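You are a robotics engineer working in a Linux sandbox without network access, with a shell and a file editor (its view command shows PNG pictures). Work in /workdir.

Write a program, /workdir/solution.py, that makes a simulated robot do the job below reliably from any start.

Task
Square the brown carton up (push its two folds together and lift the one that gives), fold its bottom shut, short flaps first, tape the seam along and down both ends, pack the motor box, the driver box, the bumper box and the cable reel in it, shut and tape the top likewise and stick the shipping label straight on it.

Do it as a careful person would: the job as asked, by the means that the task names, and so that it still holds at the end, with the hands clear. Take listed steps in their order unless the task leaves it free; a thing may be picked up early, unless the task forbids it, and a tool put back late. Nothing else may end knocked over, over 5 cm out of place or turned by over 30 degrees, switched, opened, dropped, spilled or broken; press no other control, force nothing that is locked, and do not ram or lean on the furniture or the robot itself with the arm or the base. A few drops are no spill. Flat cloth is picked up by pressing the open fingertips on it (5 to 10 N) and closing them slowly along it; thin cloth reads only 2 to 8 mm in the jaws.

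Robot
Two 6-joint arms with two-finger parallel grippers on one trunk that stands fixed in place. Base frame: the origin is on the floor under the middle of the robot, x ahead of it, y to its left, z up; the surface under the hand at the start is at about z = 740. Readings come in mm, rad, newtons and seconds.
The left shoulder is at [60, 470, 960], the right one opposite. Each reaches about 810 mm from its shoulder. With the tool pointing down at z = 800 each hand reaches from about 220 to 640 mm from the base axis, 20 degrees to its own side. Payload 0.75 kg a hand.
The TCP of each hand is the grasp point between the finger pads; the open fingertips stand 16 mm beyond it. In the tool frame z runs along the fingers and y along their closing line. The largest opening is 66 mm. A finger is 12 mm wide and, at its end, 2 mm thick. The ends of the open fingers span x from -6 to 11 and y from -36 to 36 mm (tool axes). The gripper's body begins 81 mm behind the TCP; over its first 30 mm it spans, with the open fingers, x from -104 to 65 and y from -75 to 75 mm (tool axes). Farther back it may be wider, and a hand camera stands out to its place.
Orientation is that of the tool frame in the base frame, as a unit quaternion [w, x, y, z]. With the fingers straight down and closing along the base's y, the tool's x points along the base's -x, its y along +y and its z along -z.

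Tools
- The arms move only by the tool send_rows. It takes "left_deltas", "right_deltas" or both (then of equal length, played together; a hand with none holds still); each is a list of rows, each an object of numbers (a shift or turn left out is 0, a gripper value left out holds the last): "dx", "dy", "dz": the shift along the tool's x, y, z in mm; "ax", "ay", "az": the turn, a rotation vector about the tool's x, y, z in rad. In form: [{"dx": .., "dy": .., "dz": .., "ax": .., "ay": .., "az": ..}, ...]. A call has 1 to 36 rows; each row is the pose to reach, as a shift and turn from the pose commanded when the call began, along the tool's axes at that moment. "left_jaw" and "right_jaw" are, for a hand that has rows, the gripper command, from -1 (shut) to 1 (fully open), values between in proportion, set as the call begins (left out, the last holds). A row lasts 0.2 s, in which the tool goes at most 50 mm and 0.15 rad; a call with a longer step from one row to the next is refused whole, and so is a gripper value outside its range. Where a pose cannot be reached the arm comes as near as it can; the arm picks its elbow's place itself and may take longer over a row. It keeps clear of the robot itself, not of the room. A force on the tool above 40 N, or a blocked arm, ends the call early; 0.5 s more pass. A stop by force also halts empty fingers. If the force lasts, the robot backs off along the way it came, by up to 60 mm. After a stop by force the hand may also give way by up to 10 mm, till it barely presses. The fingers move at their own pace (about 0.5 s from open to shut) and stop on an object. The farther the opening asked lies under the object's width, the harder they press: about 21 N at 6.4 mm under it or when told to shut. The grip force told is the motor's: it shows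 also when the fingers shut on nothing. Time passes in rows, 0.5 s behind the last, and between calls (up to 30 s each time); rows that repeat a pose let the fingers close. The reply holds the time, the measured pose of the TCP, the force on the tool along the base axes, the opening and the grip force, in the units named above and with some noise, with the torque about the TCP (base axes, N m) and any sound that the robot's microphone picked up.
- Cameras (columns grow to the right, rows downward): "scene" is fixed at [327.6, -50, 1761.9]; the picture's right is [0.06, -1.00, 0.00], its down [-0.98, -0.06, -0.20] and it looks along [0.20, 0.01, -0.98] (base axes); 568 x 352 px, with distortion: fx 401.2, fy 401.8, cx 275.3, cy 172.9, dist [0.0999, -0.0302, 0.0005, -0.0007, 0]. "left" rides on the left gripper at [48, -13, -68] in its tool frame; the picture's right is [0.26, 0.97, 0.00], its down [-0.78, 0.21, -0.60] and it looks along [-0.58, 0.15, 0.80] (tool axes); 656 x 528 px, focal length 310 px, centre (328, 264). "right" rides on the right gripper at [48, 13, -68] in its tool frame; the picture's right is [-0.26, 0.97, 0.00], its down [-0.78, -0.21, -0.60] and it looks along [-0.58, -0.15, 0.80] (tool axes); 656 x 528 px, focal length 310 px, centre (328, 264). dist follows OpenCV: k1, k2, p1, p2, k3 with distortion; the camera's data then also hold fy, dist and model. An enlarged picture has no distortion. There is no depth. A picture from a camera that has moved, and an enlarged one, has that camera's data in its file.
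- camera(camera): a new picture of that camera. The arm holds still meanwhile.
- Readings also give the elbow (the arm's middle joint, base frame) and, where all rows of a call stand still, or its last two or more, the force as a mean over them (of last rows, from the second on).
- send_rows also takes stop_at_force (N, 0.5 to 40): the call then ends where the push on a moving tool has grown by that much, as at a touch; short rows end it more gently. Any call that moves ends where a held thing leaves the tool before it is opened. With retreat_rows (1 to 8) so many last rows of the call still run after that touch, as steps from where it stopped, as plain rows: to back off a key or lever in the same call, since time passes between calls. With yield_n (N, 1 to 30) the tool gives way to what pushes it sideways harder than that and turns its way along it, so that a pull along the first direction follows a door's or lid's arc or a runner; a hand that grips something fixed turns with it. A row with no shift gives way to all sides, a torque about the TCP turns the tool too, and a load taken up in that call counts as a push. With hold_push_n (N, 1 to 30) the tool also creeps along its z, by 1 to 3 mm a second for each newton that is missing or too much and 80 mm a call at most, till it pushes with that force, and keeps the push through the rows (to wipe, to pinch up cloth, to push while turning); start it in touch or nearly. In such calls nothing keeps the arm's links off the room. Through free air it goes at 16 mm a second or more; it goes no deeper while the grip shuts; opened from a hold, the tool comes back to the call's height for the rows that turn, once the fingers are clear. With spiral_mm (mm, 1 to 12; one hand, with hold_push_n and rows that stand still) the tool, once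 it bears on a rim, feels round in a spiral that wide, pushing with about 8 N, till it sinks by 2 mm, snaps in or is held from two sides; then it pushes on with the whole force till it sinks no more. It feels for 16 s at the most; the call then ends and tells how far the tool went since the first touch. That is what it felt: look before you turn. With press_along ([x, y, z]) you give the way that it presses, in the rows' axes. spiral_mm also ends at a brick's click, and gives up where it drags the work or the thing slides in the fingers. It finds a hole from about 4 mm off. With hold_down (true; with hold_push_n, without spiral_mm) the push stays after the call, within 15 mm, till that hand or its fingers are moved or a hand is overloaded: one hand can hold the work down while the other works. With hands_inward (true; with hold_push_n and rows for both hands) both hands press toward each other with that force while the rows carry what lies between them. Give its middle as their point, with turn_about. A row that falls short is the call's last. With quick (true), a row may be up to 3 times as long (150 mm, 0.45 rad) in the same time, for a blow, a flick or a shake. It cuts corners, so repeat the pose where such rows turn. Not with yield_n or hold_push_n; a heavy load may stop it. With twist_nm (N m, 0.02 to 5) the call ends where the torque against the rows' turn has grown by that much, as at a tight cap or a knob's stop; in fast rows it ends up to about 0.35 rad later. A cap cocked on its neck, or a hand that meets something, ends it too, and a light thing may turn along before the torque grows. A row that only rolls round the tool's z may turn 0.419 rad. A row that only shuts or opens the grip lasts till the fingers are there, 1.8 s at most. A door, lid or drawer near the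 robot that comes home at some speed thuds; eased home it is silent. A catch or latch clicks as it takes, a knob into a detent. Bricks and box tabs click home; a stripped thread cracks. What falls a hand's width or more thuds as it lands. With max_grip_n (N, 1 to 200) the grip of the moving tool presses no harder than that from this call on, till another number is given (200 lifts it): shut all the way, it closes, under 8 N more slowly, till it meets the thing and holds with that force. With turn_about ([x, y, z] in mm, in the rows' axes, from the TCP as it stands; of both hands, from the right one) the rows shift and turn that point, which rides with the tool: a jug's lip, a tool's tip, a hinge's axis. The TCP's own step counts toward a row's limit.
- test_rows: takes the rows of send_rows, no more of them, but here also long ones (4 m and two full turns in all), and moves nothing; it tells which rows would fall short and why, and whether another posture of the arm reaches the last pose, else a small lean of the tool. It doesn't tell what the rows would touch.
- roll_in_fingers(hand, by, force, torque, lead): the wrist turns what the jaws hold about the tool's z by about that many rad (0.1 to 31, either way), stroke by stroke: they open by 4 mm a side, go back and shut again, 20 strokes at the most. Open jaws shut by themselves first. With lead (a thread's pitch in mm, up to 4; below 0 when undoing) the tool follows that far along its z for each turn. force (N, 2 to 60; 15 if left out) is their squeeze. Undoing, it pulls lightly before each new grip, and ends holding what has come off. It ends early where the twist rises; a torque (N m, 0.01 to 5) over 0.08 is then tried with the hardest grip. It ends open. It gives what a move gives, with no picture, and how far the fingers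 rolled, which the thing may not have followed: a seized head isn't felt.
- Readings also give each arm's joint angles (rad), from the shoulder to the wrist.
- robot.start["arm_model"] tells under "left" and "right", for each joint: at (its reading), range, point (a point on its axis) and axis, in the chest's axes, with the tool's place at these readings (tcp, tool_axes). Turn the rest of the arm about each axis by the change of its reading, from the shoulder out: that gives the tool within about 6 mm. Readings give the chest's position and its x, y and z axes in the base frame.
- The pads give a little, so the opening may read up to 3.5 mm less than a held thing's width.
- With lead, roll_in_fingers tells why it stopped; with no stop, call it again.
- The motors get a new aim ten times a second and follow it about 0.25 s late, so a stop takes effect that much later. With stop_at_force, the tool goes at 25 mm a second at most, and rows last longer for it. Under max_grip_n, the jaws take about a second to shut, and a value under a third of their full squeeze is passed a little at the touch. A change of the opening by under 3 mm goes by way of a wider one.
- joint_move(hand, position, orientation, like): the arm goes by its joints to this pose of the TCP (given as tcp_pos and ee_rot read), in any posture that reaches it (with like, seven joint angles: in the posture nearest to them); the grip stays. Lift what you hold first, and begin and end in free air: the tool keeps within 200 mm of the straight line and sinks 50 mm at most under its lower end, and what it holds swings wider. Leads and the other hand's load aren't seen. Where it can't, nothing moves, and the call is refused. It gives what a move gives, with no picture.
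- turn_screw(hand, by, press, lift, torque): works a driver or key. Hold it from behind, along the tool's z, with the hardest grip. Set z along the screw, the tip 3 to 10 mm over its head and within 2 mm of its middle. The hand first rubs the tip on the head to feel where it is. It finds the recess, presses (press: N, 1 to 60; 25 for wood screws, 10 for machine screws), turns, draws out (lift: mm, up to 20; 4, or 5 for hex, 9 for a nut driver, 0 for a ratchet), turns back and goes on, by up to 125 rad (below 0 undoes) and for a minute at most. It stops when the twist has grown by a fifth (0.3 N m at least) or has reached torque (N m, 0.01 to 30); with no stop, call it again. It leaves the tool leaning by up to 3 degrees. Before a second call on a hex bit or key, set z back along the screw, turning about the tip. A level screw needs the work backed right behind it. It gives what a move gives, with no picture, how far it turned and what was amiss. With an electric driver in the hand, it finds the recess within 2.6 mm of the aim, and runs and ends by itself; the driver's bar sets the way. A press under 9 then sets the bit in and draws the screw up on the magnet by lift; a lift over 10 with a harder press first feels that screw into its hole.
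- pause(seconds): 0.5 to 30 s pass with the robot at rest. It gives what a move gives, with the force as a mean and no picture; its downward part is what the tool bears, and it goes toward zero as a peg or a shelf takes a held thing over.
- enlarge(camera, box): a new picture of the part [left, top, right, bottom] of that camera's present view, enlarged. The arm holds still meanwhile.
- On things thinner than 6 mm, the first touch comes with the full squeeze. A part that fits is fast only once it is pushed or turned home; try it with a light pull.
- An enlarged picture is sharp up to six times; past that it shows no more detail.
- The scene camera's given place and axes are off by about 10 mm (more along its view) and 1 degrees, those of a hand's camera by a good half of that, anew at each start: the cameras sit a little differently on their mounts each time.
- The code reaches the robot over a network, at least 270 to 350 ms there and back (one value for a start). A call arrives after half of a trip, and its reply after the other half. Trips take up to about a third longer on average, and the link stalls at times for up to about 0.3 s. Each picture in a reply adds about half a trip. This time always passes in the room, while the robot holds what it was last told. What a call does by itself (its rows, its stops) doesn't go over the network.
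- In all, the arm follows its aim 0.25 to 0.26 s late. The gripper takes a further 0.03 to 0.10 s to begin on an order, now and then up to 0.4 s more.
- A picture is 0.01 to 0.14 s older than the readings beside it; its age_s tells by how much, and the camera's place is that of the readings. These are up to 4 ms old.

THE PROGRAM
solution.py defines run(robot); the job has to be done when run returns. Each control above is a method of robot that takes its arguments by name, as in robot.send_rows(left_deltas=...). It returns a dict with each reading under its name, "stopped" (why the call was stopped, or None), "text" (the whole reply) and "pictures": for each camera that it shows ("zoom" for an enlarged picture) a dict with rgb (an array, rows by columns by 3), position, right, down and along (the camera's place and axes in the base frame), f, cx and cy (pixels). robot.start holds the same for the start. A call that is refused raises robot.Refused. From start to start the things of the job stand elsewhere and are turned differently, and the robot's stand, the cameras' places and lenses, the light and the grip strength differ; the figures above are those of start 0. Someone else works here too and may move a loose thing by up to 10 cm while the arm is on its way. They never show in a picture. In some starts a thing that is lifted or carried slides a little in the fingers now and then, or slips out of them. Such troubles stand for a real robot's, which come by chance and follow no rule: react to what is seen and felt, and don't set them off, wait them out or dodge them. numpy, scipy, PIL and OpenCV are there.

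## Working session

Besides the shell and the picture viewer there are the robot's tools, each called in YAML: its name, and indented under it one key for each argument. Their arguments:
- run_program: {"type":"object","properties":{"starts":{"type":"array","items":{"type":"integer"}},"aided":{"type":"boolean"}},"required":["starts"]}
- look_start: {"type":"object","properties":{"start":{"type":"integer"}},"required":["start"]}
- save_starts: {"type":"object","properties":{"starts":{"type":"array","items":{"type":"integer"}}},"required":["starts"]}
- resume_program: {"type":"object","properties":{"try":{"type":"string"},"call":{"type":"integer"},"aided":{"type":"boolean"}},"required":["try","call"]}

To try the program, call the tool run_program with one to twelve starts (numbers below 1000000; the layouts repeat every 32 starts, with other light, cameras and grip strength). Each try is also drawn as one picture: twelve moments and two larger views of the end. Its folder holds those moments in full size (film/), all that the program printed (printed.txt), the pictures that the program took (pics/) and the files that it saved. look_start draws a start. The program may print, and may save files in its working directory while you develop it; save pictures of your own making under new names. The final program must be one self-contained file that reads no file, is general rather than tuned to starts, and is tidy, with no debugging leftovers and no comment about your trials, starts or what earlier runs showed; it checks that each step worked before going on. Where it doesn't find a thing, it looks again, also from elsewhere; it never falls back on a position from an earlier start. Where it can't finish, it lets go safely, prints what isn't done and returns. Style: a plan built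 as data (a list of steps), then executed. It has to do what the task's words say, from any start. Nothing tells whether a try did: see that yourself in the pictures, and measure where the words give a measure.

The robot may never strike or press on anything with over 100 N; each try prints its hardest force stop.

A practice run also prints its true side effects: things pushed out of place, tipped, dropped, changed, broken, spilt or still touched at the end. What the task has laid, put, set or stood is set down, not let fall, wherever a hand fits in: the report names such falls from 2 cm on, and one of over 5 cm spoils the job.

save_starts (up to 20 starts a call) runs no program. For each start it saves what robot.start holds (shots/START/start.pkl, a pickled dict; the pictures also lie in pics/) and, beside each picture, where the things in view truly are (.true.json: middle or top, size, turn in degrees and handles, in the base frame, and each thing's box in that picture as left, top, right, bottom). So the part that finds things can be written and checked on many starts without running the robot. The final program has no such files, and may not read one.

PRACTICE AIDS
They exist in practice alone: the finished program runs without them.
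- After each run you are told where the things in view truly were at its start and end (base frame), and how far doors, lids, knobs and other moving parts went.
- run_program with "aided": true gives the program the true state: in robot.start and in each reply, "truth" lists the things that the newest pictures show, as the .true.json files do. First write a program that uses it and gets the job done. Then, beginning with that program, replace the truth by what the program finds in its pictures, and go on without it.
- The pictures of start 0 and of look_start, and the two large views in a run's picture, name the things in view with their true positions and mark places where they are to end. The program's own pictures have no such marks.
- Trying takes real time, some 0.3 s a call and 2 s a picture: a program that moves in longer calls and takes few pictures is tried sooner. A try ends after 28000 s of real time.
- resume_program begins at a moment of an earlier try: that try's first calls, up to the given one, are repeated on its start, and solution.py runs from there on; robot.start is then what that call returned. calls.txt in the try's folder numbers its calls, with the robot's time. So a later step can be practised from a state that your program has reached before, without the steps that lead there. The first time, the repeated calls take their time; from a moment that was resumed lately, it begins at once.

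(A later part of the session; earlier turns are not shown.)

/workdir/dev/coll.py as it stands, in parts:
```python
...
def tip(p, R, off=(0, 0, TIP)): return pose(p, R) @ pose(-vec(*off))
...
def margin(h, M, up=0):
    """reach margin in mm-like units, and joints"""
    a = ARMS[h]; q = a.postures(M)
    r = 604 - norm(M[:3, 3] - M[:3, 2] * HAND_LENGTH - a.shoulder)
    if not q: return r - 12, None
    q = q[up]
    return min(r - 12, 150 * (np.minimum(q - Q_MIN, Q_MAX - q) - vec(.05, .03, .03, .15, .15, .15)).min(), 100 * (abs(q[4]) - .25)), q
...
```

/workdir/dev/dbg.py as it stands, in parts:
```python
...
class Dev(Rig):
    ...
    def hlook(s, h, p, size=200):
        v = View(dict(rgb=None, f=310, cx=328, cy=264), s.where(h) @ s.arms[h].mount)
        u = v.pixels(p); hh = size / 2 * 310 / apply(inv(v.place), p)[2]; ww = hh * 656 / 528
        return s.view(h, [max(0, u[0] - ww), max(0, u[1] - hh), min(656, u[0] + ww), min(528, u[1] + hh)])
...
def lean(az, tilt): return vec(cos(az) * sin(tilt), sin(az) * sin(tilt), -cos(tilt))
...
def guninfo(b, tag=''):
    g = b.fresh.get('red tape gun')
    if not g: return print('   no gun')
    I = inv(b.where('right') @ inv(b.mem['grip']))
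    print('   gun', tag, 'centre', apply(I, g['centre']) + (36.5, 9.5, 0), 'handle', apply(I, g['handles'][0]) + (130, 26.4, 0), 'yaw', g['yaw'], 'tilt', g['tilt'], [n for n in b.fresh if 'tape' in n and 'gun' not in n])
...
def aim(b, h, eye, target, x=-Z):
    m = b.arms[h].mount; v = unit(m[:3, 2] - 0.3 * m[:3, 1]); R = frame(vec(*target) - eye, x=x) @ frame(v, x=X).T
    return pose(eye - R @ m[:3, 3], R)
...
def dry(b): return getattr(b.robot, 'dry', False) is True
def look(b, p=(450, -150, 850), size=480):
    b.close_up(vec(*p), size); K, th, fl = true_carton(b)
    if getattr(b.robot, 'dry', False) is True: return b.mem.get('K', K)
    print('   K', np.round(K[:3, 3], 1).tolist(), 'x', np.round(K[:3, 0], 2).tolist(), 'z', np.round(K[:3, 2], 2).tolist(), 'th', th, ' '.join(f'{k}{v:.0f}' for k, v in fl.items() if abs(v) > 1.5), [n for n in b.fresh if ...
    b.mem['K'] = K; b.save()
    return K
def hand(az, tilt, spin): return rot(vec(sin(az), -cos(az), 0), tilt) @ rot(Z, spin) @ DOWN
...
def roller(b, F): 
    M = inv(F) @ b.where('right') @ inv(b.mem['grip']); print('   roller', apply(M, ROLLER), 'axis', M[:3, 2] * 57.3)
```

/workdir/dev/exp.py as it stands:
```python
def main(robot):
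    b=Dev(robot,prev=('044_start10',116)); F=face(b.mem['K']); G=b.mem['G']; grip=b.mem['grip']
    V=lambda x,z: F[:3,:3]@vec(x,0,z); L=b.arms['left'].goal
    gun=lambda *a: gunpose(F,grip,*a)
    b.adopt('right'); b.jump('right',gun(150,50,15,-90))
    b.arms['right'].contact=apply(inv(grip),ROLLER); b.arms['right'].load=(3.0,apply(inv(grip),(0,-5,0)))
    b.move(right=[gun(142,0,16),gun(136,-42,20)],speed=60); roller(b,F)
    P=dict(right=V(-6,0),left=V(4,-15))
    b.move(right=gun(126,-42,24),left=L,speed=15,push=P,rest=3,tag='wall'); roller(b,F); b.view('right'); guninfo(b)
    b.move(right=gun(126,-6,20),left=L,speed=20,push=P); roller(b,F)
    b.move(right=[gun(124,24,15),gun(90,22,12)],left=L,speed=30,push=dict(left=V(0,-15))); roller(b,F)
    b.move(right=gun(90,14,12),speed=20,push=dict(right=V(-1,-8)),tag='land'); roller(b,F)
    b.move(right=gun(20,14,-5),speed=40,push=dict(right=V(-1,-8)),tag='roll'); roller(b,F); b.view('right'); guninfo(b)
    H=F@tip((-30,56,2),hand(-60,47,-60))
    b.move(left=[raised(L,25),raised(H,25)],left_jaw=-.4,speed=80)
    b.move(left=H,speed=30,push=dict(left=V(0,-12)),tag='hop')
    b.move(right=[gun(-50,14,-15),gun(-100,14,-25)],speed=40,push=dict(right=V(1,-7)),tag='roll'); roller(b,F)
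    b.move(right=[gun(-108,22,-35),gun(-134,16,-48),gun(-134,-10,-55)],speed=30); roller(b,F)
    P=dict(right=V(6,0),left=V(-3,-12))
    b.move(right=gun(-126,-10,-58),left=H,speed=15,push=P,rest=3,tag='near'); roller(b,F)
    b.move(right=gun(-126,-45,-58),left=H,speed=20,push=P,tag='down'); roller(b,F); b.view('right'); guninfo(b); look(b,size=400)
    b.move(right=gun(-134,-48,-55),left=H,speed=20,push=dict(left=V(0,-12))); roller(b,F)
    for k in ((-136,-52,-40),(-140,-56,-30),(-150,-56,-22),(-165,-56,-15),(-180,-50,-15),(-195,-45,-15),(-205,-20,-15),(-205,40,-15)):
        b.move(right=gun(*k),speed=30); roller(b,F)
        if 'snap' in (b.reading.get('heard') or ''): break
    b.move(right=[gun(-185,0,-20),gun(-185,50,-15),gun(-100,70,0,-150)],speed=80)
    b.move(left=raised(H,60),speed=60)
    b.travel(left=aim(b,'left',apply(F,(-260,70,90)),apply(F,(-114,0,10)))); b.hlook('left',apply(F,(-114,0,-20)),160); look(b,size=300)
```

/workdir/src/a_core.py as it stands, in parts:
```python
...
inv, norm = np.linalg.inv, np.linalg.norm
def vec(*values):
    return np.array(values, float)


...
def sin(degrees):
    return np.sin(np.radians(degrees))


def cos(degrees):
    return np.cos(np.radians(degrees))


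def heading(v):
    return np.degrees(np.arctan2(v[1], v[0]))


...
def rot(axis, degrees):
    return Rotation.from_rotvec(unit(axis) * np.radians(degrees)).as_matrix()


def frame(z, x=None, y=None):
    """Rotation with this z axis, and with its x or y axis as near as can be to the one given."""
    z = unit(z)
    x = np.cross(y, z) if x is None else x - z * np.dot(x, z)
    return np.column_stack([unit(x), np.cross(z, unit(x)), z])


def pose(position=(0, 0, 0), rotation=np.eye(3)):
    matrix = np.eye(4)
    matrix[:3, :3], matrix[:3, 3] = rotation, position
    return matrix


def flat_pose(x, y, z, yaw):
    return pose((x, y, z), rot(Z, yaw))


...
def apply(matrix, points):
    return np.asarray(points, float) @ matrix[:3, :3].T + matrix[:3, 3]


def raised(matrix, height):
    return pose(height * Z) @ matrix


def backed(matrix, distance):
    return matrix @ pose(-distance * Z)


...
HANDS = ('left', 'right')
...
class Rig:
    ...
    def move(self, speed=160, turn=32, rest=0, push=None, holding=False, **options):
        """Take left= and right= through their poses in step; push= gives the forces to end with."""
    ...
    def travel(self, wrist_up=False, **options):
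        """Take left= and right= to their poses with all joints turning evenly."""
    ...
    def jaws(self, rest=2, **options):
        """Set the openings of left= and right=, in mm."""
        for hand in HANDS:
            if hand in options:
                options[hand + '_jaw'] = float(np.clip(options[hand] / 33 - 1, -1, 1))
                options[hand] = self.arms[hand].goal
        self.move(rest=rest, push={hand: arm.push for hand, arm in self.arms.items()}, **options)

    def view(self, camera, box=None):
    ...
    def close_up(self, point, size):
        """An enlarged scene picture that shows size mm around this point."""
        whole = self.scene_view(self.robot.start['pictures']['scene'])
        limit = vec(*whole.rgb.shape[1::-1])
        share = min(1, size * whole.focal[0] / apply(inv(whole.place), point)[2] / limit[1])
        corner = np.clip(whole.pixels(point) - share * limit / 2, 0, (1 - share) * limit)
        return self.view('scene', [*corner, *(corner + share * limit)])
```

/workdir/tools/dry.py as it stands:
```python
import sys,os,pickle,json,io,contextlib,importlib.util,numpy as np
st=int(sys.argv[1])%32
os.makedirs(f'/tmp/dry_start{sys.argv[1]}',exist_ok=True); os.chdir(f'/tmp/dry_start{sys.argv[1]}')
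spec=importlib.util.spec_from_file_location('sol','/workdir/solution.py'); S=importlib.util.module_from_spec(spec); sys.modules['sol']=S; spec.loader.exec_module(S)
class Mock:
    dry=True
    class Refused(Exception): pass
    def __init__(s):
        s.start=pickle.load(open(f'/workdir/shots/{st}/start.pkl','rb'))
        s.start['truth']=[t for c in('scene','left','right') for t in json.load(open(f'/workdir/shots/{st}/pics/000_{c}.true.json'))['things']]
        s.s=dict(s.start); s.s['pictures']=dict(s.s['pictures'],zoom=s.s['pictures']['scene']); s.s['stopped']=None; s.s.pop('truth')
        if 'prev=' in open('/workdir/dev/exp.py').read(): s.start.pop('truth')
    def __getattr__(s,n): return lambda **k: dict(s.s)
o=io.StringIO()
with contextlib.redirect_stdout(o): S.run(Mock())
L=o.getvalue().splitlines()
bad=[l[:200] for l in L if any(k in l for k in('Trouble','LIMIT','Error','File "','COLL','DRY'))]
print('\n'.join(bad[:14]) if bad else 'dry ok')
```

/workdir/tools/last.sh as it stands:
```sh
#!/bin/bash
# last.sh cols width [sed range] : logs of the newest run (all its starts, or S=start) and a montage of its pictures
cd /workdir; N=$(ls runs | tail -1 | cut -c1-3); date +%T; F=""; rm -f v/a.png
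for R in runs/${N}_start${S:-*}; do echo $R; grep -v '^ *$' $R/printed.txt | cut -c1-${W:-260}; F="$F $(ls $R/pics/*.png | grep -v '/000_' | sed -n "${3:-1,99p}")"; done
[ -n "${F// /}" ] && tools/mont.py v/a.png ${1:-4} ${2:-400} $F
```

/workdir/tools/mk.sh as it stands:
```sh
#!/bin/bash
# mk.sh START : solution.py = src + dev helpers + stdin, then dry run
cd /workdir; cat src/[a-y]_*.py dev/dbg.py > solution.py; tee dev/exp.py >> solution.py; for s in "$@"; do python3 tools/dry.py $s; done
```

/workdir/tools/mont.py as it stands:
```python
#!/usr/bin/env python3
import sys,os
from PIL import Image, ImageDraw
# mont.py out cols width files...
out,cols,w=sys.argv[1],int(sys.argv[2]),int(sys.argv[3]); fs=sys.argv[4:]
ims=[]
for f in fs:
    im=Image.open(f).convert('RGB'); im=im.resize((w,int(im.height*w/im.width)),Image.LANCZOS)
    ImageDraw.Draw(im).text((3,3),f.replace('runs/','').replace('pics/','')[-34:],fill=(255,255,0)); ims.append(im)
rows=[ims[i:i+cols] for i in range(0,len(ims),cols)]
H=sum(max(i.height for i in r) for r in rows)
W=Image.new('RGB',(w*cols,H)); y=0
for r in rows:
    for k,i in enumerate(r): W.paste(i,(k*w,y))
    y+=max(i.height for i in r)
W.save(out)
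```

resume_program:
  try: "044_start10"
  call: 116
  aided: true

```text
start 10: the program ran to its end; ended at 324 s after 27 calls; force stops 0; side effects: spares gun is still touched; picture: runs/046_start10/film.png
truly, at the start (base frame, mm): brown carton middle [470.0, -125.0, 742.0], turned -90.0 degrees; motor box middle [311.0, 81.0, 759.0], turned -171.0 degrees; brown carton inside top [428.0, -125.0, 818.0], turned -90.0 degrees; driver box middle [320.0, 238.0, 751.0], turned 98.0 degrees; bumper box middle [414.0, 36.0, 756.0], turned -30.0 degrees; cable reel middle [467.0, 207.0, 757.0], turned -19.0 degrees; shipping label middle [600.0, 100.0, 815.0], turned -90.0 degrees; brown carton left bottom flap middle [388.0, -90.0, 748.0], turned to 0.0 degrees (shut 90.0, open 0.0); brown carton front bottom flap middle [384.0, -125.0, 742.0], turned to 0.0 degrees (shut 90.0, open 0.0); brown carton back bottom flap middle [384.0, -275.0, 751.0], turned to 0.0 degrees (shut 90.0, open 0.0); brown carton left wall middle [470.0, -90.0, 748.0], turned to 2.0 degrees (shut 90.0, open 0.0); brown carton back wall middle [470.0, -275.0, 751.0], turned to 178.0 degrees (shut 90.0, open 0.0); label feeder middle [626.0, 100.0, 777.0], turned -90.0 degrees; brown carton left top flap middle [552.0, -90.0, 748.0], turned to 0.0 degrees (shut 90.0, open 0.0); brown carton front top flap middle [556.0, -125.0, 742.0], turned to 0.0 degrees (shut 90.0, open 0.0); brown carton back top flap middle [556.0, -275.0, 751.0], turned to 0.0 degrees (shut 90.0, open 0.0)
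truly, at the end (base frame, mm): brown carton middle [472.0, -74.0, 864.0], turned 145.0 degrees; motor box middle [311.0, 81.0, 759.0], turned -171.0 degrees; brown carton inside top [428.0, -137.0, 906.0], turned 145.0 degrees; driver box middle [320.0, 238.0, 751.0], turned 98.0 degrees; bumper box middle [417.0, 51.0, 756.0], turned -15.0 degrees; cable reel middle [467.0, 207.0, 757.0], turned -19.0 degrees; shipping label middle [600.0, 100.0, 815.0], turned -90.0 degrees; red tape gun middle [299.0, -233.0, 1118.0], turned 142.0 degrees; brown carton right bottom flap middle [365.0, -95.0, 908.0], turned to 90.0 degrees (shut 90.0, open 0.0); brown carton right wall middle [334.0, -72.0, 864.0], turned to 88.2 degrees (shut 90.0, open 0.0); brown carton front bottom flap middle [450.0, -106.0, 912.0], turned to 90.3 degrees (shut 90.0, open 0.0); brown carton back bottom flap middle [403.0, -167.0, 912.0], turned to 90.1 degrees (shut 90.0, open 0.0); brown carton right top flap middle [334.0, -72.0, 782.0], turned to -0.0 degrees (shut 90.0, open 0.0); brown carton back wall middle [381.0, -198.0, 864.0], turned to 91.8 degrees (shut 90.0, open 0.0); brown carton left bottom flap middle [488.0, -177.0, 908.0], turned to 90.0 degrees (shut 90.0, open 0.0); brown carton back top flap middle [381.0, -198.0, 778.0], turned to -0.3 degrees (shut 90.0, open 0.0)
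truly, parts that move: brown carton left bottom flap turns from 90 (shut) to 0 (open) degrees: 0 at the start, 0 to 90.2 on the way, 90 at the end; brown carton front bottom flap turns from 90 (shut) to 0 (open) degrees: 0 at the start, 0 to 90.3 on the way, 90.3 at the end; brown carton back bottom flap turns from 90 (shut) to 0 (open) degrees: 0 at the start, 0 to 90.3 on the way, 90.1 at the end; brown carton left wall turns from 90 (shut) to 0 (open) degrees: 2 at the start, 2 to 88.2 on the way, 88.2 at the end; brown carton back wall turns from 90 (shut) to 0 (open) degrees: 178 at the start, 91.8 to 178 on the way, 91.8 at the end; brown carton left top flap turns from 90 (shut) to 0 (open) degrees: 0 at the start, 0 to 0 on the way, 0 at the end; brown carton front top flap turns from 90 (shut) to 0 (open) degrees: 0 at the start, 0 to 2 on the way, 2 at the end; brown carton back top flap turns from 90 (shut) to 0 (open) degrees: 0 at the start, -1.9 to 1 on the way, -0.3 at the end
```

```bash
cd /workdir && tools/last.sh 4 400 2,99p
```

```text
17:40:44
runs/046_start10
   roller [133.8  -0.1 -45.5] axis [  0.2 -57.3  -0. ]
   HEARD 119 rip heard: rip
[119 t=269] wall |l p[355 -88 930] e[-0.3 2.6 1.1] F[-3 2 20] w43.7 |r p[615 -260 1017] e[-5.2 2.7 -1.9] F[-2 -4 -4] w22.1
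   roller [115.5  -3.5 -40.3] axis [ -0.5 -57.3   1.5]
   gun  centre [-1.5  2.4 -0.3] handle [-0.3 -3.5  0.6] yaw 147.0 tilt 89 []
   HEARD 121 rip, rip heard: rip, rip
   roller [113.7  -3.1  -3.7] axis [ -0.7 -57.3   1.6]
   roller [91.5 -0.3 20.6] axis [  0.1 -57.3   0.1]
   HEARD 123 rip heard: rip
[123 t=278] land |r p[563 -224 1094] e[0.5 -0.5 -0.4] F[9 1 7] w21.8
   roller [92.5 -1.4 12.9] axis [  0.9 -57.3   0.1]
   HEARD 124 rip, rip heard: rip, rip
[124 t=282] roll |r p[461 -154 1107] e[-1.3 0.3 -0.9] F[6 3 7] w21.8
   roller [19.1 -1.3 13.1] axis [  0.  -57.3   0.2]
   gun  centre [0.7 0.9 1.2] handle [0.4 2.4 0.9] yaw -39.0 tilt 90 []
[127 t=288] hop |l p[433 -61 928] e[-0.6 1. 2.9] F[3 -4 13] w19.9
   HEARD 128 rip, rip, rip heard: rip, rip, rip
[128 t=294] roll |r p[318 -54 1103] e[6.3 -4.6 -0.4] F[-1 -6 -1] w21.8
   roller [-88.8  -2.   14.5] axis [ -0.7 -57.3   0.4]
   HEARD 129 rip heard: rip
   roller [-133.    -3.   -11.8] axis [  0.  -57.3   0.7]
[130 t=302] near |l p[431 -61 928] e[-3.1 1.2 3.2] F[2 -1 15] w19.9 |r p[220 10 1025] e[3.9 -5.8 -1.7] F[-4 3 -2] w23.0
   roller [-115.4   -8.3   -6.8] axis [ -1.  -57.3   1.6]
[131 t=304] down |l p[431 -61 928] e[-3.1 1.2 3.2] F[1 0 15] w19.9 |r p[220 11 991] e[3.9 -5.4 -0.6] F[-4 4 -1] w23.0
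   roller [-114.8   -6.9  -39.8] axis [ -0.3 -57.3   1.9]
   gun  centre [ 6.8 -3.1  2.2] handle [ 5.4  9.4 -0.5] yaw -38.0 tilt 88 []
   K [426.2, -136.0, 864.0] x [0.82, -0.57, -0.0] z [-0.0, 0.0, -1.0] th 88.2 lB90 bB90 rB90 fB90 
   roller [-126.4   -4.3  -50.9] axis [ -0.4 -57.3   1.2]
   roller [-135.3   -1.2  -52.3] axis [  0.4 -57.3   0.2]
   roller [-140.    -0.2  -56.8] axis [  0.6 -57.3   0.2]
   HEARD 137 snap heard: snap
   roller [-151.6   -0.7  -57.4] axis [  0.6 -57.3   0.2]
   K [426.3, -135.9, 864.0] x [0.82, -0.57, 0.0] z [0.0, 0.0, -1.0] th 88.2 lB90 bB90 rB90 fB90 
```

View /workdir/v/a.png

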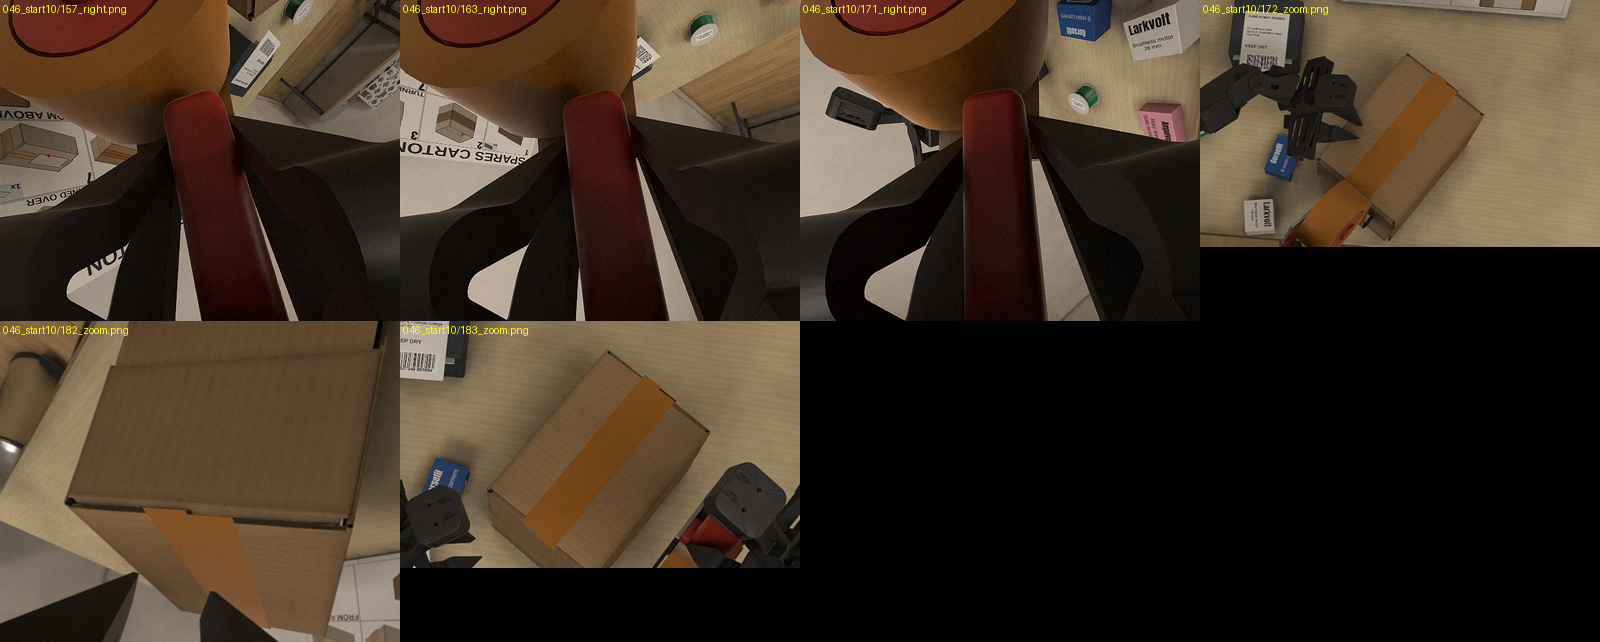

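```bash
cd /workdir
cat > /tmp/t.py <<'E'
exec(open('/workdir/dev/coll.py').read())
def path(c,h0,hm,way,s,k,t0):
    o=[]
    def P(hd,lift,phi,psi):
        C=flat_pose(*c,847+lift,hd)@pose(rotation=rot(X,way*phi))
        return C@tip((s*114,0,0),frame(vec(-s*cos(psi),0,-sin(psi)),y=k*Y))
    for u in np.linspace(0,1,8): o.append(P(h0+(hm-h0)*u,50*min(1,3*u),0,t0))
    for u in np.linspace(0,1,37): o.append(P(hm,50,180*u,t0*(1-2*u)))
    for u in np.linspace(1,0,8): o.append(P(h0+(hm-h0)*u,-40+90*min(1,3*u),180,-t0))
    return o
for c,h0 in (((426,-136),-35),((420,-140),-48)):
  for hm in (-75,-90):
    for way in (1,-1):
        for h,s,t0 in (('left',-1,45),('right',1,58)):
            for k in (1,-1):
                P=path(c,h0,hm,way,s,k,t0)
                for up in (0,1):
                    r=[margin(h,M,up) for M in P]
                    if all(q is not None for m,q in r):
                        Q=np.array([q for m,q in r]); m=min(m for m,q in r); j=np.abs(np.diff(Q,axis=0)).max()
                        if j<1 and m>-20: print(h0,hm,'way',way,h,'k',k,'up',up,'m',int(m),'step %.2f'%j,'q4',Q[:,4].min().round(2),Q[:,4].max().round(2),'q5',Q[:,5].min().round(2),Q[:,5].max().round(2))
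E
python3 /tmp/t.py
```

```text
-35 -75 way 1 right k 1 up 0 m -1 step 0.21 q4 1.0 1.84 q5 -2.19 1.31
-35 -75 way -1 right k -1 up 0 m -1 step 0.21 q4 1.0 1.84 q5 -2.15 1.31
-35 -90 way 1 right k 1 up 0 m -1 step 0.28 q4 0.74 1.8 q5 -2.19 1.47
-35 -90 way 1 right k -1 up 1 m -17 step 0.28 q4 -1.8 -0.74 q5 -2.19 1.47
-35 -90 way -1 right k 1 up 1 m -17 step 0.28 q4 -1.8 -0.74 q5 -2.15 1.47
-35 -90 way -1 right k -1 up 0 m -1 step 0.28 q4 0.74 1.8 q5 -2.15 1.47
-48 -75 way 1 right k 1 up 0 m 31 step 0.18 q4 1.0 1.84 q5 -2.15 1.3
-48 -75 way -1 right k -1 up 0 m 31 step 0.18 q4 1.0 1.84 q5 -2.11 1.3
-48 -90 way 1 right k 1 up 0 m 49 step 0.24 q4 0.74 1.62 q5 -2.15 1.46
-48 -90 way 1 right k -1 up 1 m 9 step 0.24 q4 -1.62 -0.74 q5 -2.15 1.46
-48 -90 way -1 right k 1 up 1 m 9 step 0.24 q4 -1.62 -0.74 q5 -2.11 1.46
-48 -90 way -1 right k -1 up 0 m 49 step 0.24 q4 0.74 1.62 q5 -2.11 1.46
```

```bash
cd /workdir && python3 - <<'E' > /tmp/e.py
s=open('dev/exp.py').read()
i=s.index("    b.move(right=[gun(-108,22,-35)")
print(s[:i].replace("b.view('right'); guninfo(b)","pass")+'''    b.move(right=[gun(-108,20,-42),gun(-132,16,-60),gun(-133,-3,-66)],speed=30); roller(b,F)
    for f,z in ((3,-3),(5,-1),(7,2),(7,-15),(7,-32)):
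        b.move(right=gun(-126,z,-70),left=H,speed=15,push=dict(right=V(f,0),left=V(-f/2,-12)),rest=3); roller(b,F)
    b.view('right'); guninfo(b)
    b.move(right=gun(-134,-48,-62),left=H,speed=30,push=dict(left=V(0,-12)))
    b.move(right=[gun(-160,-50,-30),gun(-175,0,-20),gun(-175,50,-15),gun(-100,70,0,-150)],speed=80)
    b.move(left=raised(H,60),speed=60)
    b.travel(left=aim(b,'left',apply(F,(-260,70,90)),apply(F,(-114,0,10)))); b.hlook('left',apply(F,(-114,0,-20)),160)
    R=b.arms['right']; R.contact=np.zeros(3)
    nose=vec(117,0,-29); down=G@pose(grip[:3,3],frame(lean(0,25),y=-Y))
    def lay(t): return pose(apply(G,nose+rot(Y,t)@(grip[:3,3]-nose)),down[:3,:3])
    b.travel(right=raised(lay(27),150)); b.move(right=raised(lay(27),10)); R.load=(1.5,R.load[1])
    b.move(right=[lay(t) for t in (27,18,9,0)],speed=40,push=dict(right=-3*Z),tag='laid'); R.load=(0,R.load[1])
    b.move(right=down,right_jaw=1,rest=3); b.move(right=raised(backed(down,90),60)); b.view('right'); print(b.fresh.get('red tape gun'))
    c=F[:2,3]; h0=heading(F[:,0])
    def P(hd,lift,phi,out=0):
        psi=58*(1-phi/90); C=flat_pose(*c,847+lift,hd)@pose(rotation=rot(X,phi))
        return dict(left=tip(apply(C,(-114-out,0,0)),hand(-35,48,-35)),right=C@tip((118+out,0,0),frame(vec(-cos(psi),0,-sin(psi)),y=Y)))
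    def go(L,f,**k):
        ps=[P(*l) for l in L]; d=vec(cos(L[-1][0]),sin(L[-1][0]),0)*f
        b.move(**{h:[p[h] for p in ps] for h in HANDS},push=dict(left=d,right=-d),**k)
    b.travel(**P(h0,45,0,14),left_jaw=-1); go([(h0,0,0,10)],0,speed=60,tag='out'); go([(h0,0,0)],9,speed=20,rest=6,tag='squeeze'); look(b)
    go([(h0,20,0),(-50,40,0),(-63,55,0)],9,speed=60,tag='up'); look(b)
    for a in (0,60,120): go([(-63,55,a+k) for k in range(5,61,5)],9,tag='roll'); look(b)
    go([(-55,0,180),(-48,-25,180),(-48,-42,180)],9,speed=50,tag='down'); look(b)
    go([(-48,-40,180)],0,rest=4); go([(-48,-40,180,25)],0,speed=40); go([(-48,60,180,40)],0); look(b)
''')
E
tools/mk.sh 10 < /tmp/e.py
```

```text
  File "/workdir/solution.py", line 304, in travel
  File "/workdir/solution.py", line 427, in solve
  File "/workdir/solution.py", line 170, in solve
    raise Trouble(f'the {self.name} arm cannot reach {np.round(target[:3, 3])}')
sol.Trouble: the right arm cannot reach [ 541. -217.  906.]
```

```bash
cd /workdir && sed -e 's/b.travel(\*\*P(h0,45,0,14),left_jaw=-1); go(\[(h0,0,0,10)\]/b.travel(left=raised(P(h0,0,0,25)["left"],80),right=F@tip((126,-60,50),hand(180,0,180) if 0 else frame(vec(-.1,.3,-1),y=Y)),left_jaw=-1); b.move(right=F@tip((128,0,10),frame(vec(-.15,0,-1),y=Y))); go([(h0,0,0,8)]/' dev/exp.py > /tmp/e.py; tools/mk.sh 10 < /tmp/e.py
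```

```text
dry ok
```

resume_program:
  try: "044_start10"
  call: 116
  aided: true

```text
start 10: the program ran to its end; ended at 370 s after 43 calls; force stops 1, the hardest at 45 N; side effects: spares carton left is still touched; picture: runs/047_start10/film.png
truly, at the start (base frame, mm): brown carton middle [470.0, -125.0, 742.0], turned -90.0 degrees; motor box middle [311.0, 81.0, 759.0], turned -171.0 degrees; brown carton inside top [428.0, -125.0, 818.0], turned -90.0 degrees; driver box middle [320.0, 238.0, 751.0], turned 98.0 degrees; bumper box middle [414.0, 36.0, 756.0], turned -30.0 degrees; cable reel middle [467.0, 207.0, 757.0], turned -19.0 degrees; shipping label middle [600.0, 100.0, 815.0], turned -90.0 degrees; brown carton left bottom flap middle [388.0, -90.0, 748.0], turned to 0.0 degrees (shut 90.0, open 0.0); brown carton front bottom flap middle [384.0, -125.0, 742.0], turned to 0.0 degrees (shut 90.0, open 0.0); brown carton back bottom flap middle [384.0, -275.0, 751.0], turned to 0.0 degrees (shut 90.0, open 0.0); brown carton left wall middle [470.0, -90.0, 748.0], turned to 2.0 degrees (shut 90.0, open 0.0); brown carton back wall middle [470.0, -275.0, 751.0], turned to 178.0 degrees (shut 90.0, open 0.0); label feeder middle [626.0, 100.0, 777.0], turned -90.0 degrees; brown carton left top flap middle [552.0, -90.0, 748.0], turned to 0.0 degrees (shut 90.0, open 0.0); brown carton front top flap middle [556.0, -125.0, 742.0], turned to 0.0 degrees (shut 90.0, open 0.0); brown carton back top flap middle [556.0, -275.0, 751.0], turned to 0.0 degrees (shut 90.0, open 0.0)
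truly, at the end (base frame, mm): brown carton middle [520.0, -73.0, 877.0], turned 128.0 degrees; motor box middle [311.0, 81.0, 759.0], turned -171.0 degrees; brown carton inside top [456.0, -122.0, 911.0], turned 128.0 degrees; driver box middle [320.0, 238.0, 751.0], turned 98.0 degrees; bumper box middle [417.0, 51.0, 756.0], turned -15.0 degrees; cable reel middle [467.0, 207.0, 757.0], turned -19.0 degrees; shipping label middle [600.0, 100.0, 815.0], turned -90.0 degrees; brown carton right wall middle [390.0, -29.0, 869.0], turned to 88.2 degrees (shut 90.0, open 0.0); brown carton left bottom flap middle [501.0, -178.0, 913.0], turned to 90.0 degrees (shut 90.0, open 0.0); brown carton left wall middle [526.0, -206.0, 869.0], turned to 88.2 degrees (shut 90.0, open 0.0); brown carton right bottom flap middle [409.0, -63.0, 913.0], turned to 90.0 degrees (shut 90.0, open 0.0); brown carton right top flap middle [396.0, -24.0, 787.0], turned to -0.9 degrees (shut 90.0, open 0.0); brown carton back bottom flap middle [423.0, -142.0, 913.0], turned to 89.9 degrees (shut 90.0, open 0.0); brown carton front bottom flap middle [486.0, -99.0, 921.0], turned to 90.3 degrees (shut 90.0, open 0.0); brown carton back wall middle [396.0, -162.0, 862.0], turned to 91.8 degrees (shut 90.0, open 0.0); brown carton left top flap middle [532.0, -201.0, 787.0], turned to 1.2 degrees (shut 90.0, open 0.0)
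truly, parts that move: brown carton left bottom flap turns from 90 (shut) to 0 (open) degrees: 0 at the start, 0 to 90.2 on the way, 90 at the end; brown carton front bottom flap turns from 90 (shut) to 0 (open) degrees: 0 at the start, 0 to 90.3 on the way, 90.3 at the end; brown carton back bottom flap turns from 90 (shut) to 0 (open) degrees: 0 at the start, 0 to 90.3 on the way, 89.9 at the end; brown carton left wall turns from 90 (shut) to 0 (open) degrees: 2 at the start, 2 to 88.2 on the way, 88.2 at the end; brown carton back wall turns from 90 (shut) to 0 (open) degrees: 178 at the start, 91.8 to 178 on the way, 91.8 at the end; brown carton left top flap turns from 90 (shut) to 0 (open) degrees: 0 at the start, 0 to 1.2 on the way, 1.2 at the end; brown carton front top flap turns from 90 (shut) to 0 (open) degrees: 0 at the start, 0 to 1.4 on the way, 1.4 at the end; brown carton back top flap turns from 90 (shut) to 0 (open) degrees: 0 at the start, -1.9 to 1 on the way, 0.2 at the end
```

```bash
cd /workdir && tools/last.sh 4 400 2,99p | sed -n '1p;15,99p'
```

```text
17:52:24
   roller [19.6 -1.6 13.5] axis [  0.  -57.3   0.3]
[125 t=287] hop |l p[434 -61 929] e[-0.1 1. 3.9] F[3 -3 14] w19.9
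   HEARD 126 rip, rip, rip heard: rip, rip, rip
[126 t=292] roll |r p[317 -54 1103] e[5.8 -4.7 -0.6] F[0 -5 1] w21.8
   roller [-89.9  -2.8  14.2] axis [ -0.5 -57.3   0.6]
   HEARD 127 rip heard: rip
   roller [-132.6   -2.1   -3.1] axis [  0.  -57.3   0.5]
   roller [-125.4   -4.7   -2.9] axis [ -0.2 -57.3   0.9]
   roller [-124.    -5.3   -0.2] axis [ -0.1 -57.3   1.2]
   roller [-118.7   -7.7    8.1] axis [ -0.6 -57.3   1.7]
   roller [-117.5   -7.7   -8.4] axis [ -1.  -57.3   1.9]
   roller [-117.    -8.2  -25.9] axis [ -0.9 -57.3   1.8]
   gun  centre [ 4.9 -3.   1.2] handle [ 4.   8.9 -0.3] yaw -38.0 tilt 88 []
   HEARD 135 snap heard: snap
[142 t=337] laid |r p[474 -535 770] e[5.6 -2.6 8.1] F[-7 1 18] w21.8
{'name': 'red tape gun', 'centre': [513.0, -516.0, 769.0], 'size': [307.0, 125.0, 58.0], 'yaw': 5.0, 'tilt': 0, 'foot_top_z': [740.0, 798.0], 'handles': [[422.0, -541.0, 769.0]]}
[148 t=351] out |l p[317 -61 859] e[1.2 -0.4 1.1] F[-2 6 2] w0.0 |r p[535 -213 862] e[-1. 0.2 1.1] F[-13 -5 0] w66.1
[149 t=353] squeeze |l p[323 -67 861] e[0.8 -1.5 3.6] F[-12 16 6] w0.0 |r p[531 -214 863] e[1.4 -5.1 2.4] F[22 -3 -1] w66.1
   K [427.8, -137.5, 864.0] x [0.84, -0.54, 0.0] z [0.0, 0.0, -1.0] th 88.2 lB90 bB90 rB90 fB90 
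[151 t=356] up |l p[366 -27 911] e[1.3 2. -1.7] F[-1 1 -3] w0.0 |r p[485 -253 915] e[1.3 -3. -0.2] F[12 -6 -1] w66.1
   K [425.8, -137.0, 864.0] x [0.48, -0.88, 0.0] z [0.0, 0.0, -1.0] th 88.2 lB90 bB90 rB90 fB90 
[153 t=360] roll |l p[369 -25 913] e[4.2 3.6 0.2] F[0 1 -3] w0.0 |r p[476 -253 909] e[-5.6 5. 4.4] F[-4 -9 6] w65.5
   K [431.0, -134.5, 864.0] x [0.36, -0.93, 0.0] z [0.0, 0.0, -1.0] th 88.2 lB90 bB90 rB90 fB90 
[155 t=364] roll |l p[365 -28 915] e[0.5 0.4 2.2] F[-2 1 -2] w0.0 |r p[488 -247 902] e[-2.4 6.6 -2.4] F[-7 -7 1] w66.1
   K [436.5, -129.6, 870.5] x [0.54, -0.84, -0.04] z [-0.02, 0.04, -1.0] th 88.2 lB90 bB90 rB90 fB90 
[157 t=368] roll |l p[361 -30 916] e[-3.2 -1.4 3.8] F[-2 2 -2] w0.0 |r p[481 -246 924] e[-2.4 4.1 8.6] F[10 -6 5] w66.1
   K [443.2, -125.9, 882.9] x [0.59, -0.81, -0.01] z [0.24, 0.19, -0.95] th 88.2 lB90 bB90 rB90 fB90 
[159 t=370] STOP down |l p[369 -25 871] e[0. 0. 0.] F[1 -3 -3] w0.0 |r p[505 -232 926] e[0. 0. 0.] F[6 1 6] w65.8
, in run
    try: main(robot)
  File "solution.py", line 527, in main
    go([(-55,0,180),(-48,-25,180),(-48,-42,180)],9,speed=50,tag='down'); look(b)
  File "solution.py", line 523, in go
    b.move(**{h:[p[h] for p in ps] for h in HANDS},push=dict(left=d,right=-d),**k)
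  File "solution.py", line 407, in move
    try: Rig.move(s, **k)
  File "solution.py", line 299, in move
    raise Trouble(f'a move was stopped: {stopped}')
<run_path>.Trouble: a move was stopped: stopped in row 7 (right hand): the force on the tool passed its limit at 45 N (the readings are from after the stop); the commande
```

View /workdir/v/a.png

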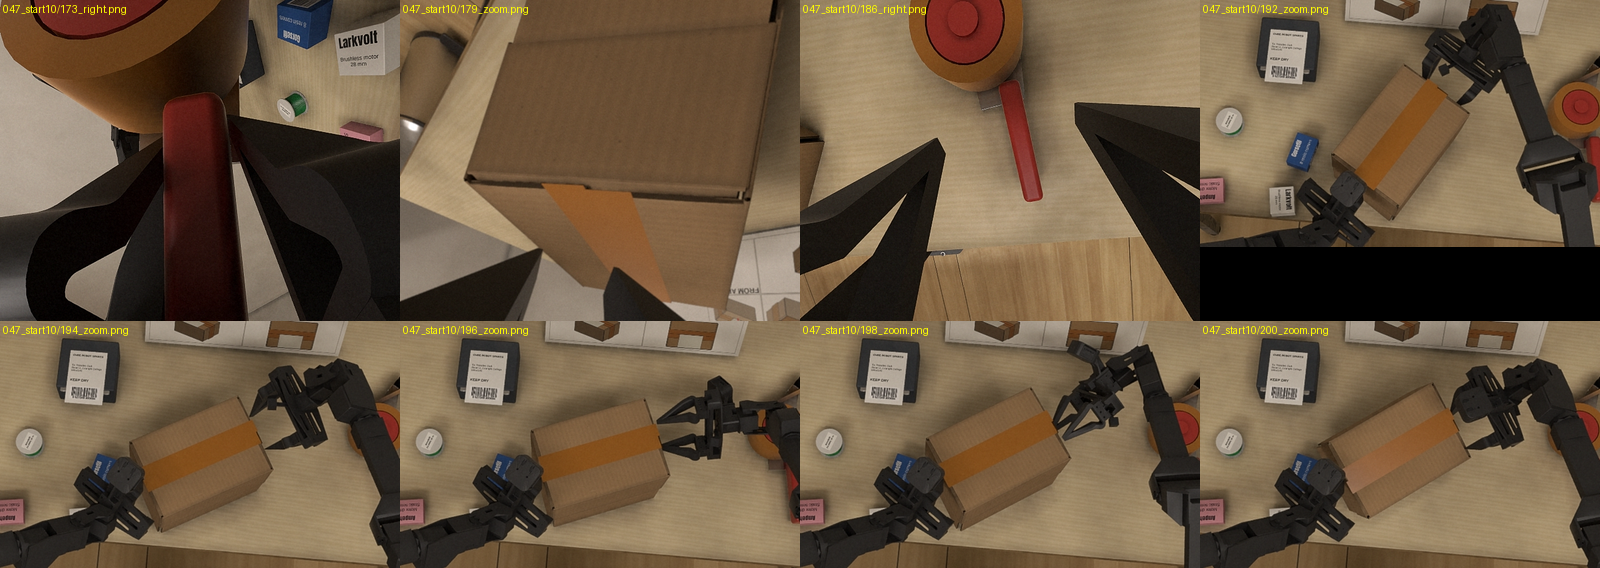

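```bash
cd /workdir
python3 - <<'E' > /tmp/e.py
s=open('dev/exp.py').read()
i=s.index("    c=F[:2,3]"); j=s.index("    b.travel(left=raised(P(h0")
print('''def flip(robot):
    b=Dev(robot,prev=('047_start10',150)); F=flat_pose(425.8,-137.1,912,-34.9)
'''+s[i:j]+'''    for z in (5,12,25): go([(h0,z,0)],9,speed=20,tag='up'); K=look(b,size=330)
    if K[2,3]<875:
        go([(h0,25,0,6)],0); go([(h0,0,0,6)],0); go([(h0,0,0)],16,speed=20,rest=6,tag='squeeze')
        for z in (10,25): go([(h0,z,0)],16,speed=20,tag='up'); K=look(b,size=330)
        b.view('left'); b.view('right')
        if K[2,3]<875 and not dry(b): return
    f=norm(b.arms['left'].push)
    go([(-50,40,0),(-63,55,0)],f,speed=60,tag='up'); look(b)
    for a in (0,60,120): go([(-63,55,a+k) for k in range(5,61,5)],f,tag='roll'); K=look(b)
    if K[2,2]<.5 and not dry(b): return
    go([(-55,0,180),(-48,-25,180),(-48,-42,180)],f,speed=50,tag='down'); look(b)
    go([(-48,-40,180)],0,rest=4); go([(-48,-40,180,25)],0,speed=40); go([(-48,60,180,40)],0); look(b)
def main(robot):
    if robot.start['time']>100 or os.environ.get('FLIP'): return flip(robot)
    b=Dev(robot); G=flat_pose(504,-513,769,5)@pose((36.5,9.5,0)); N=apply(G,(100,-50,0))
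    b.travel(right=aim(b,'right',N+(-110,0,170),N+(-40,0,0),x=X)); b.hlook('right',N,110); b.close_up(N,130)
    def L(x,z,p=28): return tip((x,100,815+z),frame(lean(0,90-p),y=Z))
    def see(): b.close_up(vec(570,100,830),220); b.view('left'); print([(n,t.get('centre'),t.get('size'),t.get('yaw'),t.get('tilt')) for n,t in b.fresh.items() if 'label' in n])
    b.travel(left=L(500,60),left_jaw=-.3); b.move(left=L(530,0),speed=60,tag='pre'); see()
    b.move(left=L(560,0),speed=30,tag='in'); b.jaws(left=0,rest=3,tag='shut'); see()
    b.move(left=L(560,15),speed=20,tag='lift'); see()
    b.move(left=L(560,40),speed=20,tag='lift'); see()
    b.move(left=L(500,70),speed=30,tag='back'); see()
    b.travel(right=aim(b,'right',vec(520,-120,900),vec(540,100,900))); b.hlook('right',vec(540,100,860),220)
    b.move(left=L(570,15),speed=30,tag='over'); b.hlook('right',vec(600,100,830),220); b.jaws(left=16,rest=3); b.hlook('right',vec(600,100,830),220)
    b.move(left=L(520,15),speed=30,tag='out'); b.hlook('right',vec(600,100,830),220); see()
''')
E
tools/mk.sh 10 < /tmp/e.py; FLIP=1 python3 tools/dry.py 10
```

```text
LIMIT/JUMP right [ 543.7 -534.6  855.7] [-0.14, 0.33, 2.08, 3.04, 0.0, 0.03] [-0.12, 0.32, 2.06, 2.96, 0.05, 0.05]
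LIMIT/JUMP right [ 543.7 -534.6  855.7] [-0.14, 0.33, 2.08, 3.04, 0.0, 0.03] [-0.14, 0.33, 2.08, 3.04, 0.0, 0.03]
dry ok
```

```bash
cd /workdir && sed -e "s/aim(b,'right',N+(-110,0,170),N+(-40,0,0),x=X)/aim(b,'right',N+(0,0,170),N+(0,0,0),x=-X)/" dev/exp.py > /tmp/e.py; tools/mk.sh 10 < /tmp/e.py
```

```text
  File "/workdir/solution.py", line 304, in travel
  File "/workdir/solution.py", line 427, in solve
  File "/workdir/solution.py", line 170, in solve
    raise Trouble(f'the {self.name} arm cannot reach {np.round(target[:3, 3])}')
sol.Trouble: the right arm cannot reach [ 666. -548.  858.]
```

run_program:
  starts: [10]
  aided: true

```text
start 10: the program ran to its end; ended at 2 s after 2 calls; force stops 0; side effects: none; picture: runs/048_start10/film.png
truly, at the start (base frame, mm): brown carton middle [470.0, -125.0, 742.0], turned -90.0 degrees; motor box middle [311.0, 81.0, 759.0], turned -171.0 degrees; brown carton inside top [428.0, -125.0, 818.0], turned -90.0 degrees; driver box middle [320.0, 238.0, 751.0], turned 98.0 degrees; bumper box middle [414.0, 36.0, 756.0], turned -30.0 degrees; cable reel middle [467.0, 207.0, 757.0], turned -19.0 degrees; shipping label middle [600.0, 100.0, 815.0], turned -90.0 degrees; brown carton left bottom flap middle [388.0, -90.0, 748.0], turned to 0.0 degrees (shut 90.0, open 0.0); brown carton front bottom flap middle [384.0, -125.0, 742.0], turned to 0.0 degrees (shut 90.0, open 0.0); brown carton back bottom flap middle [384.0, -275.0, 751.0], turned to 0.0 degrees (shut 90.0, open 0.0); brown carton left wall middle [470.0, -90.0, 748.0], turned to 2.0 degrees (shut 90.0, open 0.0); brown carton back wall middle [470.0, -275.0, 751.0], turned to 178.0 degrees (shut 90.0, open 0.0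); label feeder middle [626.0, 100.0, 777.0], turned -90.0 degrees; brown carton left top flap middle [552.0, -90.0, 748.0], turned to 0.0 degrees (shut 90.0, open 0.0); brown carton front top flap middle [556.0, -125.0, 742.0], turned to 0.0 degrees (shut 90.0, open 0.0); brown carton back top flap middle [556.0, -275.0, 751.0], turned to 0.0 degrees (shut 90.0, open 0.0)
truly, at the end (base frame, mm): brown carton middle [470.0, -125.0, 742.0], turned -90.0 degrees; motor box middle [311.0, 81.0, 759.0], turned -171.0 degrees; brown carton inside top [428.0, -125.0, 818.0], turned -90.0 degrees; driver box middle [320.0, 238.0, 751.0], turned 98.0 degrees; bumper box middle [414.0, 36.0, 756.0], turned -30.0 degrees; cable reel middle [467.0, 207.0, 757.0], turned -19.0 degrees; shipping label middle [600.0, 100.0, 815.0], turned -90.0 degrees; brown carton left bottom flap middle [388.0, -90.0, 748.0], turned to 0.0 degrees (shut 90.0, open 0.0); brown carton front bottom flap middle [384.0, -125.0, 742.0], turned to 0.0 degrees (shut 90.0, open 0.0); brown carton back bottom flap middle [384.0, -275.0, 751.0], turned to 0.0 degrees (shut 90.0, open 0.0); brown carton left wall middle [470.0, -90.0, 748.0], turned to 2.0 degrees (shut 90.0, open 0.0); label feeder middle [626.0, 100.0, 777.0], turned -90.0 degrees; brown carton back wall middle [470.0, -275.0, 751.0], turned to 178.0 degrees (shut 90.0, open 0.0); brown carton left top flap middle [552.0, -90.0, 748.0], turned to 0.0 degrees (shut 90.0, open 0.0); brown carton front top flap middle [556.0, -125.0, 742.0], turned to 0.0 degrees (shut 90.0, open 0.0); brown carton back top flap middle [556.0, -275.0, 751.0], turned to 0.0 degrees (shut 90.0, open 0.0)
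truly, parts that move: brown carton left bottom flap turns from 90 (shut) to 0 (open) degrees: 0 at the start, 0 to 0 on the way, 0 at the end; brown carton front bottom flap turns from 90 (shut) to 0 (open) degrees: 0 at the start, 0 to 0 on the way, 0 at the end; brown carton back bottom flap turns from 90 (shut) to 0 (open) degrees: 0 at the start, 0 to 0 on the way, 0 at the end; brown carton left wall turns from 90 (shut) to 0 (open) degrees: 2 at the start, 2 to 2 on the way, 2 at the end; brown carton back wall turns from 90 (shut) to 0 (open) degrees: 178 at the start, 178 to 178 on the way, 178 at the end; brown carton left top flap turns from 90 (shut) to 0 (open) degrees: 0 at the start, 0 to 0 on the way, 0 at the end; brown carton front top flap turns from 90 (shut) to 0 (open) degrees: 0 at the start, 0 to 0 on the way, 0 at the end; brown carton back top flap turns from 90 (shut) to 0 (open) degrees: 0 at the start, 0 to 0 on the way, 0 at the end
```

```bash
cd /workdir && tools/last.sh 5 380 3,99p; R=runs/$(ls runs | tail -1); tools/mont.py v/b.png 2 656 $(ls $R/pics/*.png | grep -v /000_ | head -2)
```

```text
17:55:06
runs/048_start10
run
    try: main(robot)
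  File "solution.py", line 510, in main
    b.travel(right=aim(b,'right',N+(0,0,170),N+(0,0,0),x=-X)); b.hlook('right',N,110); b.close_up(N,130)
  File "solution.py", line 304, in travel
    ends = {hand: (self.arms[hand].q_goal, self.arms[hand].solve(options[hand], vec(0, 0, 0, 0, 0, 0), wrist_up))
  File "solution.py", line 427, in solve
    q = _solve(self, target, near, wrist_up)
  File "solution.py", line 170, in solve
    raise Trouble(f'the {self.name} arm cannot reach {np.round(target[:3, 3])}')
<run_path>.Trouble: the right arm cannot reach [ 666. -548.  858.]Traceback (most recent call last):
    fh = fp.fileno()
         ^^^^^^^^^
AttributeError: '_idat' object has no attribute 'fileno'

During handling of the above exception, another exception occurred:

Traceback (most recent call last):
  File "/workdir/tools/mont.py", line 16, in <module>
    W.save(out)
    ~~~~~~^^^^^
ValueError: cannot write empty image
```

View /workdir/v/a.png

```text
The path /workdir/v/a.png does not exist. Please provide a valid path.
```

View /workdir/v/b.png

```bash
cd /workdir && sed -e "s/aim(b,'right',N+(0,0,170),N+(0,0,0),x=-X)/pose((628,-560,860),DOWN)/" dev/exp.py > /tmp/e.py; tools/mk.sh 10 < /tmp/e.py
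```

```text
dry ok
```

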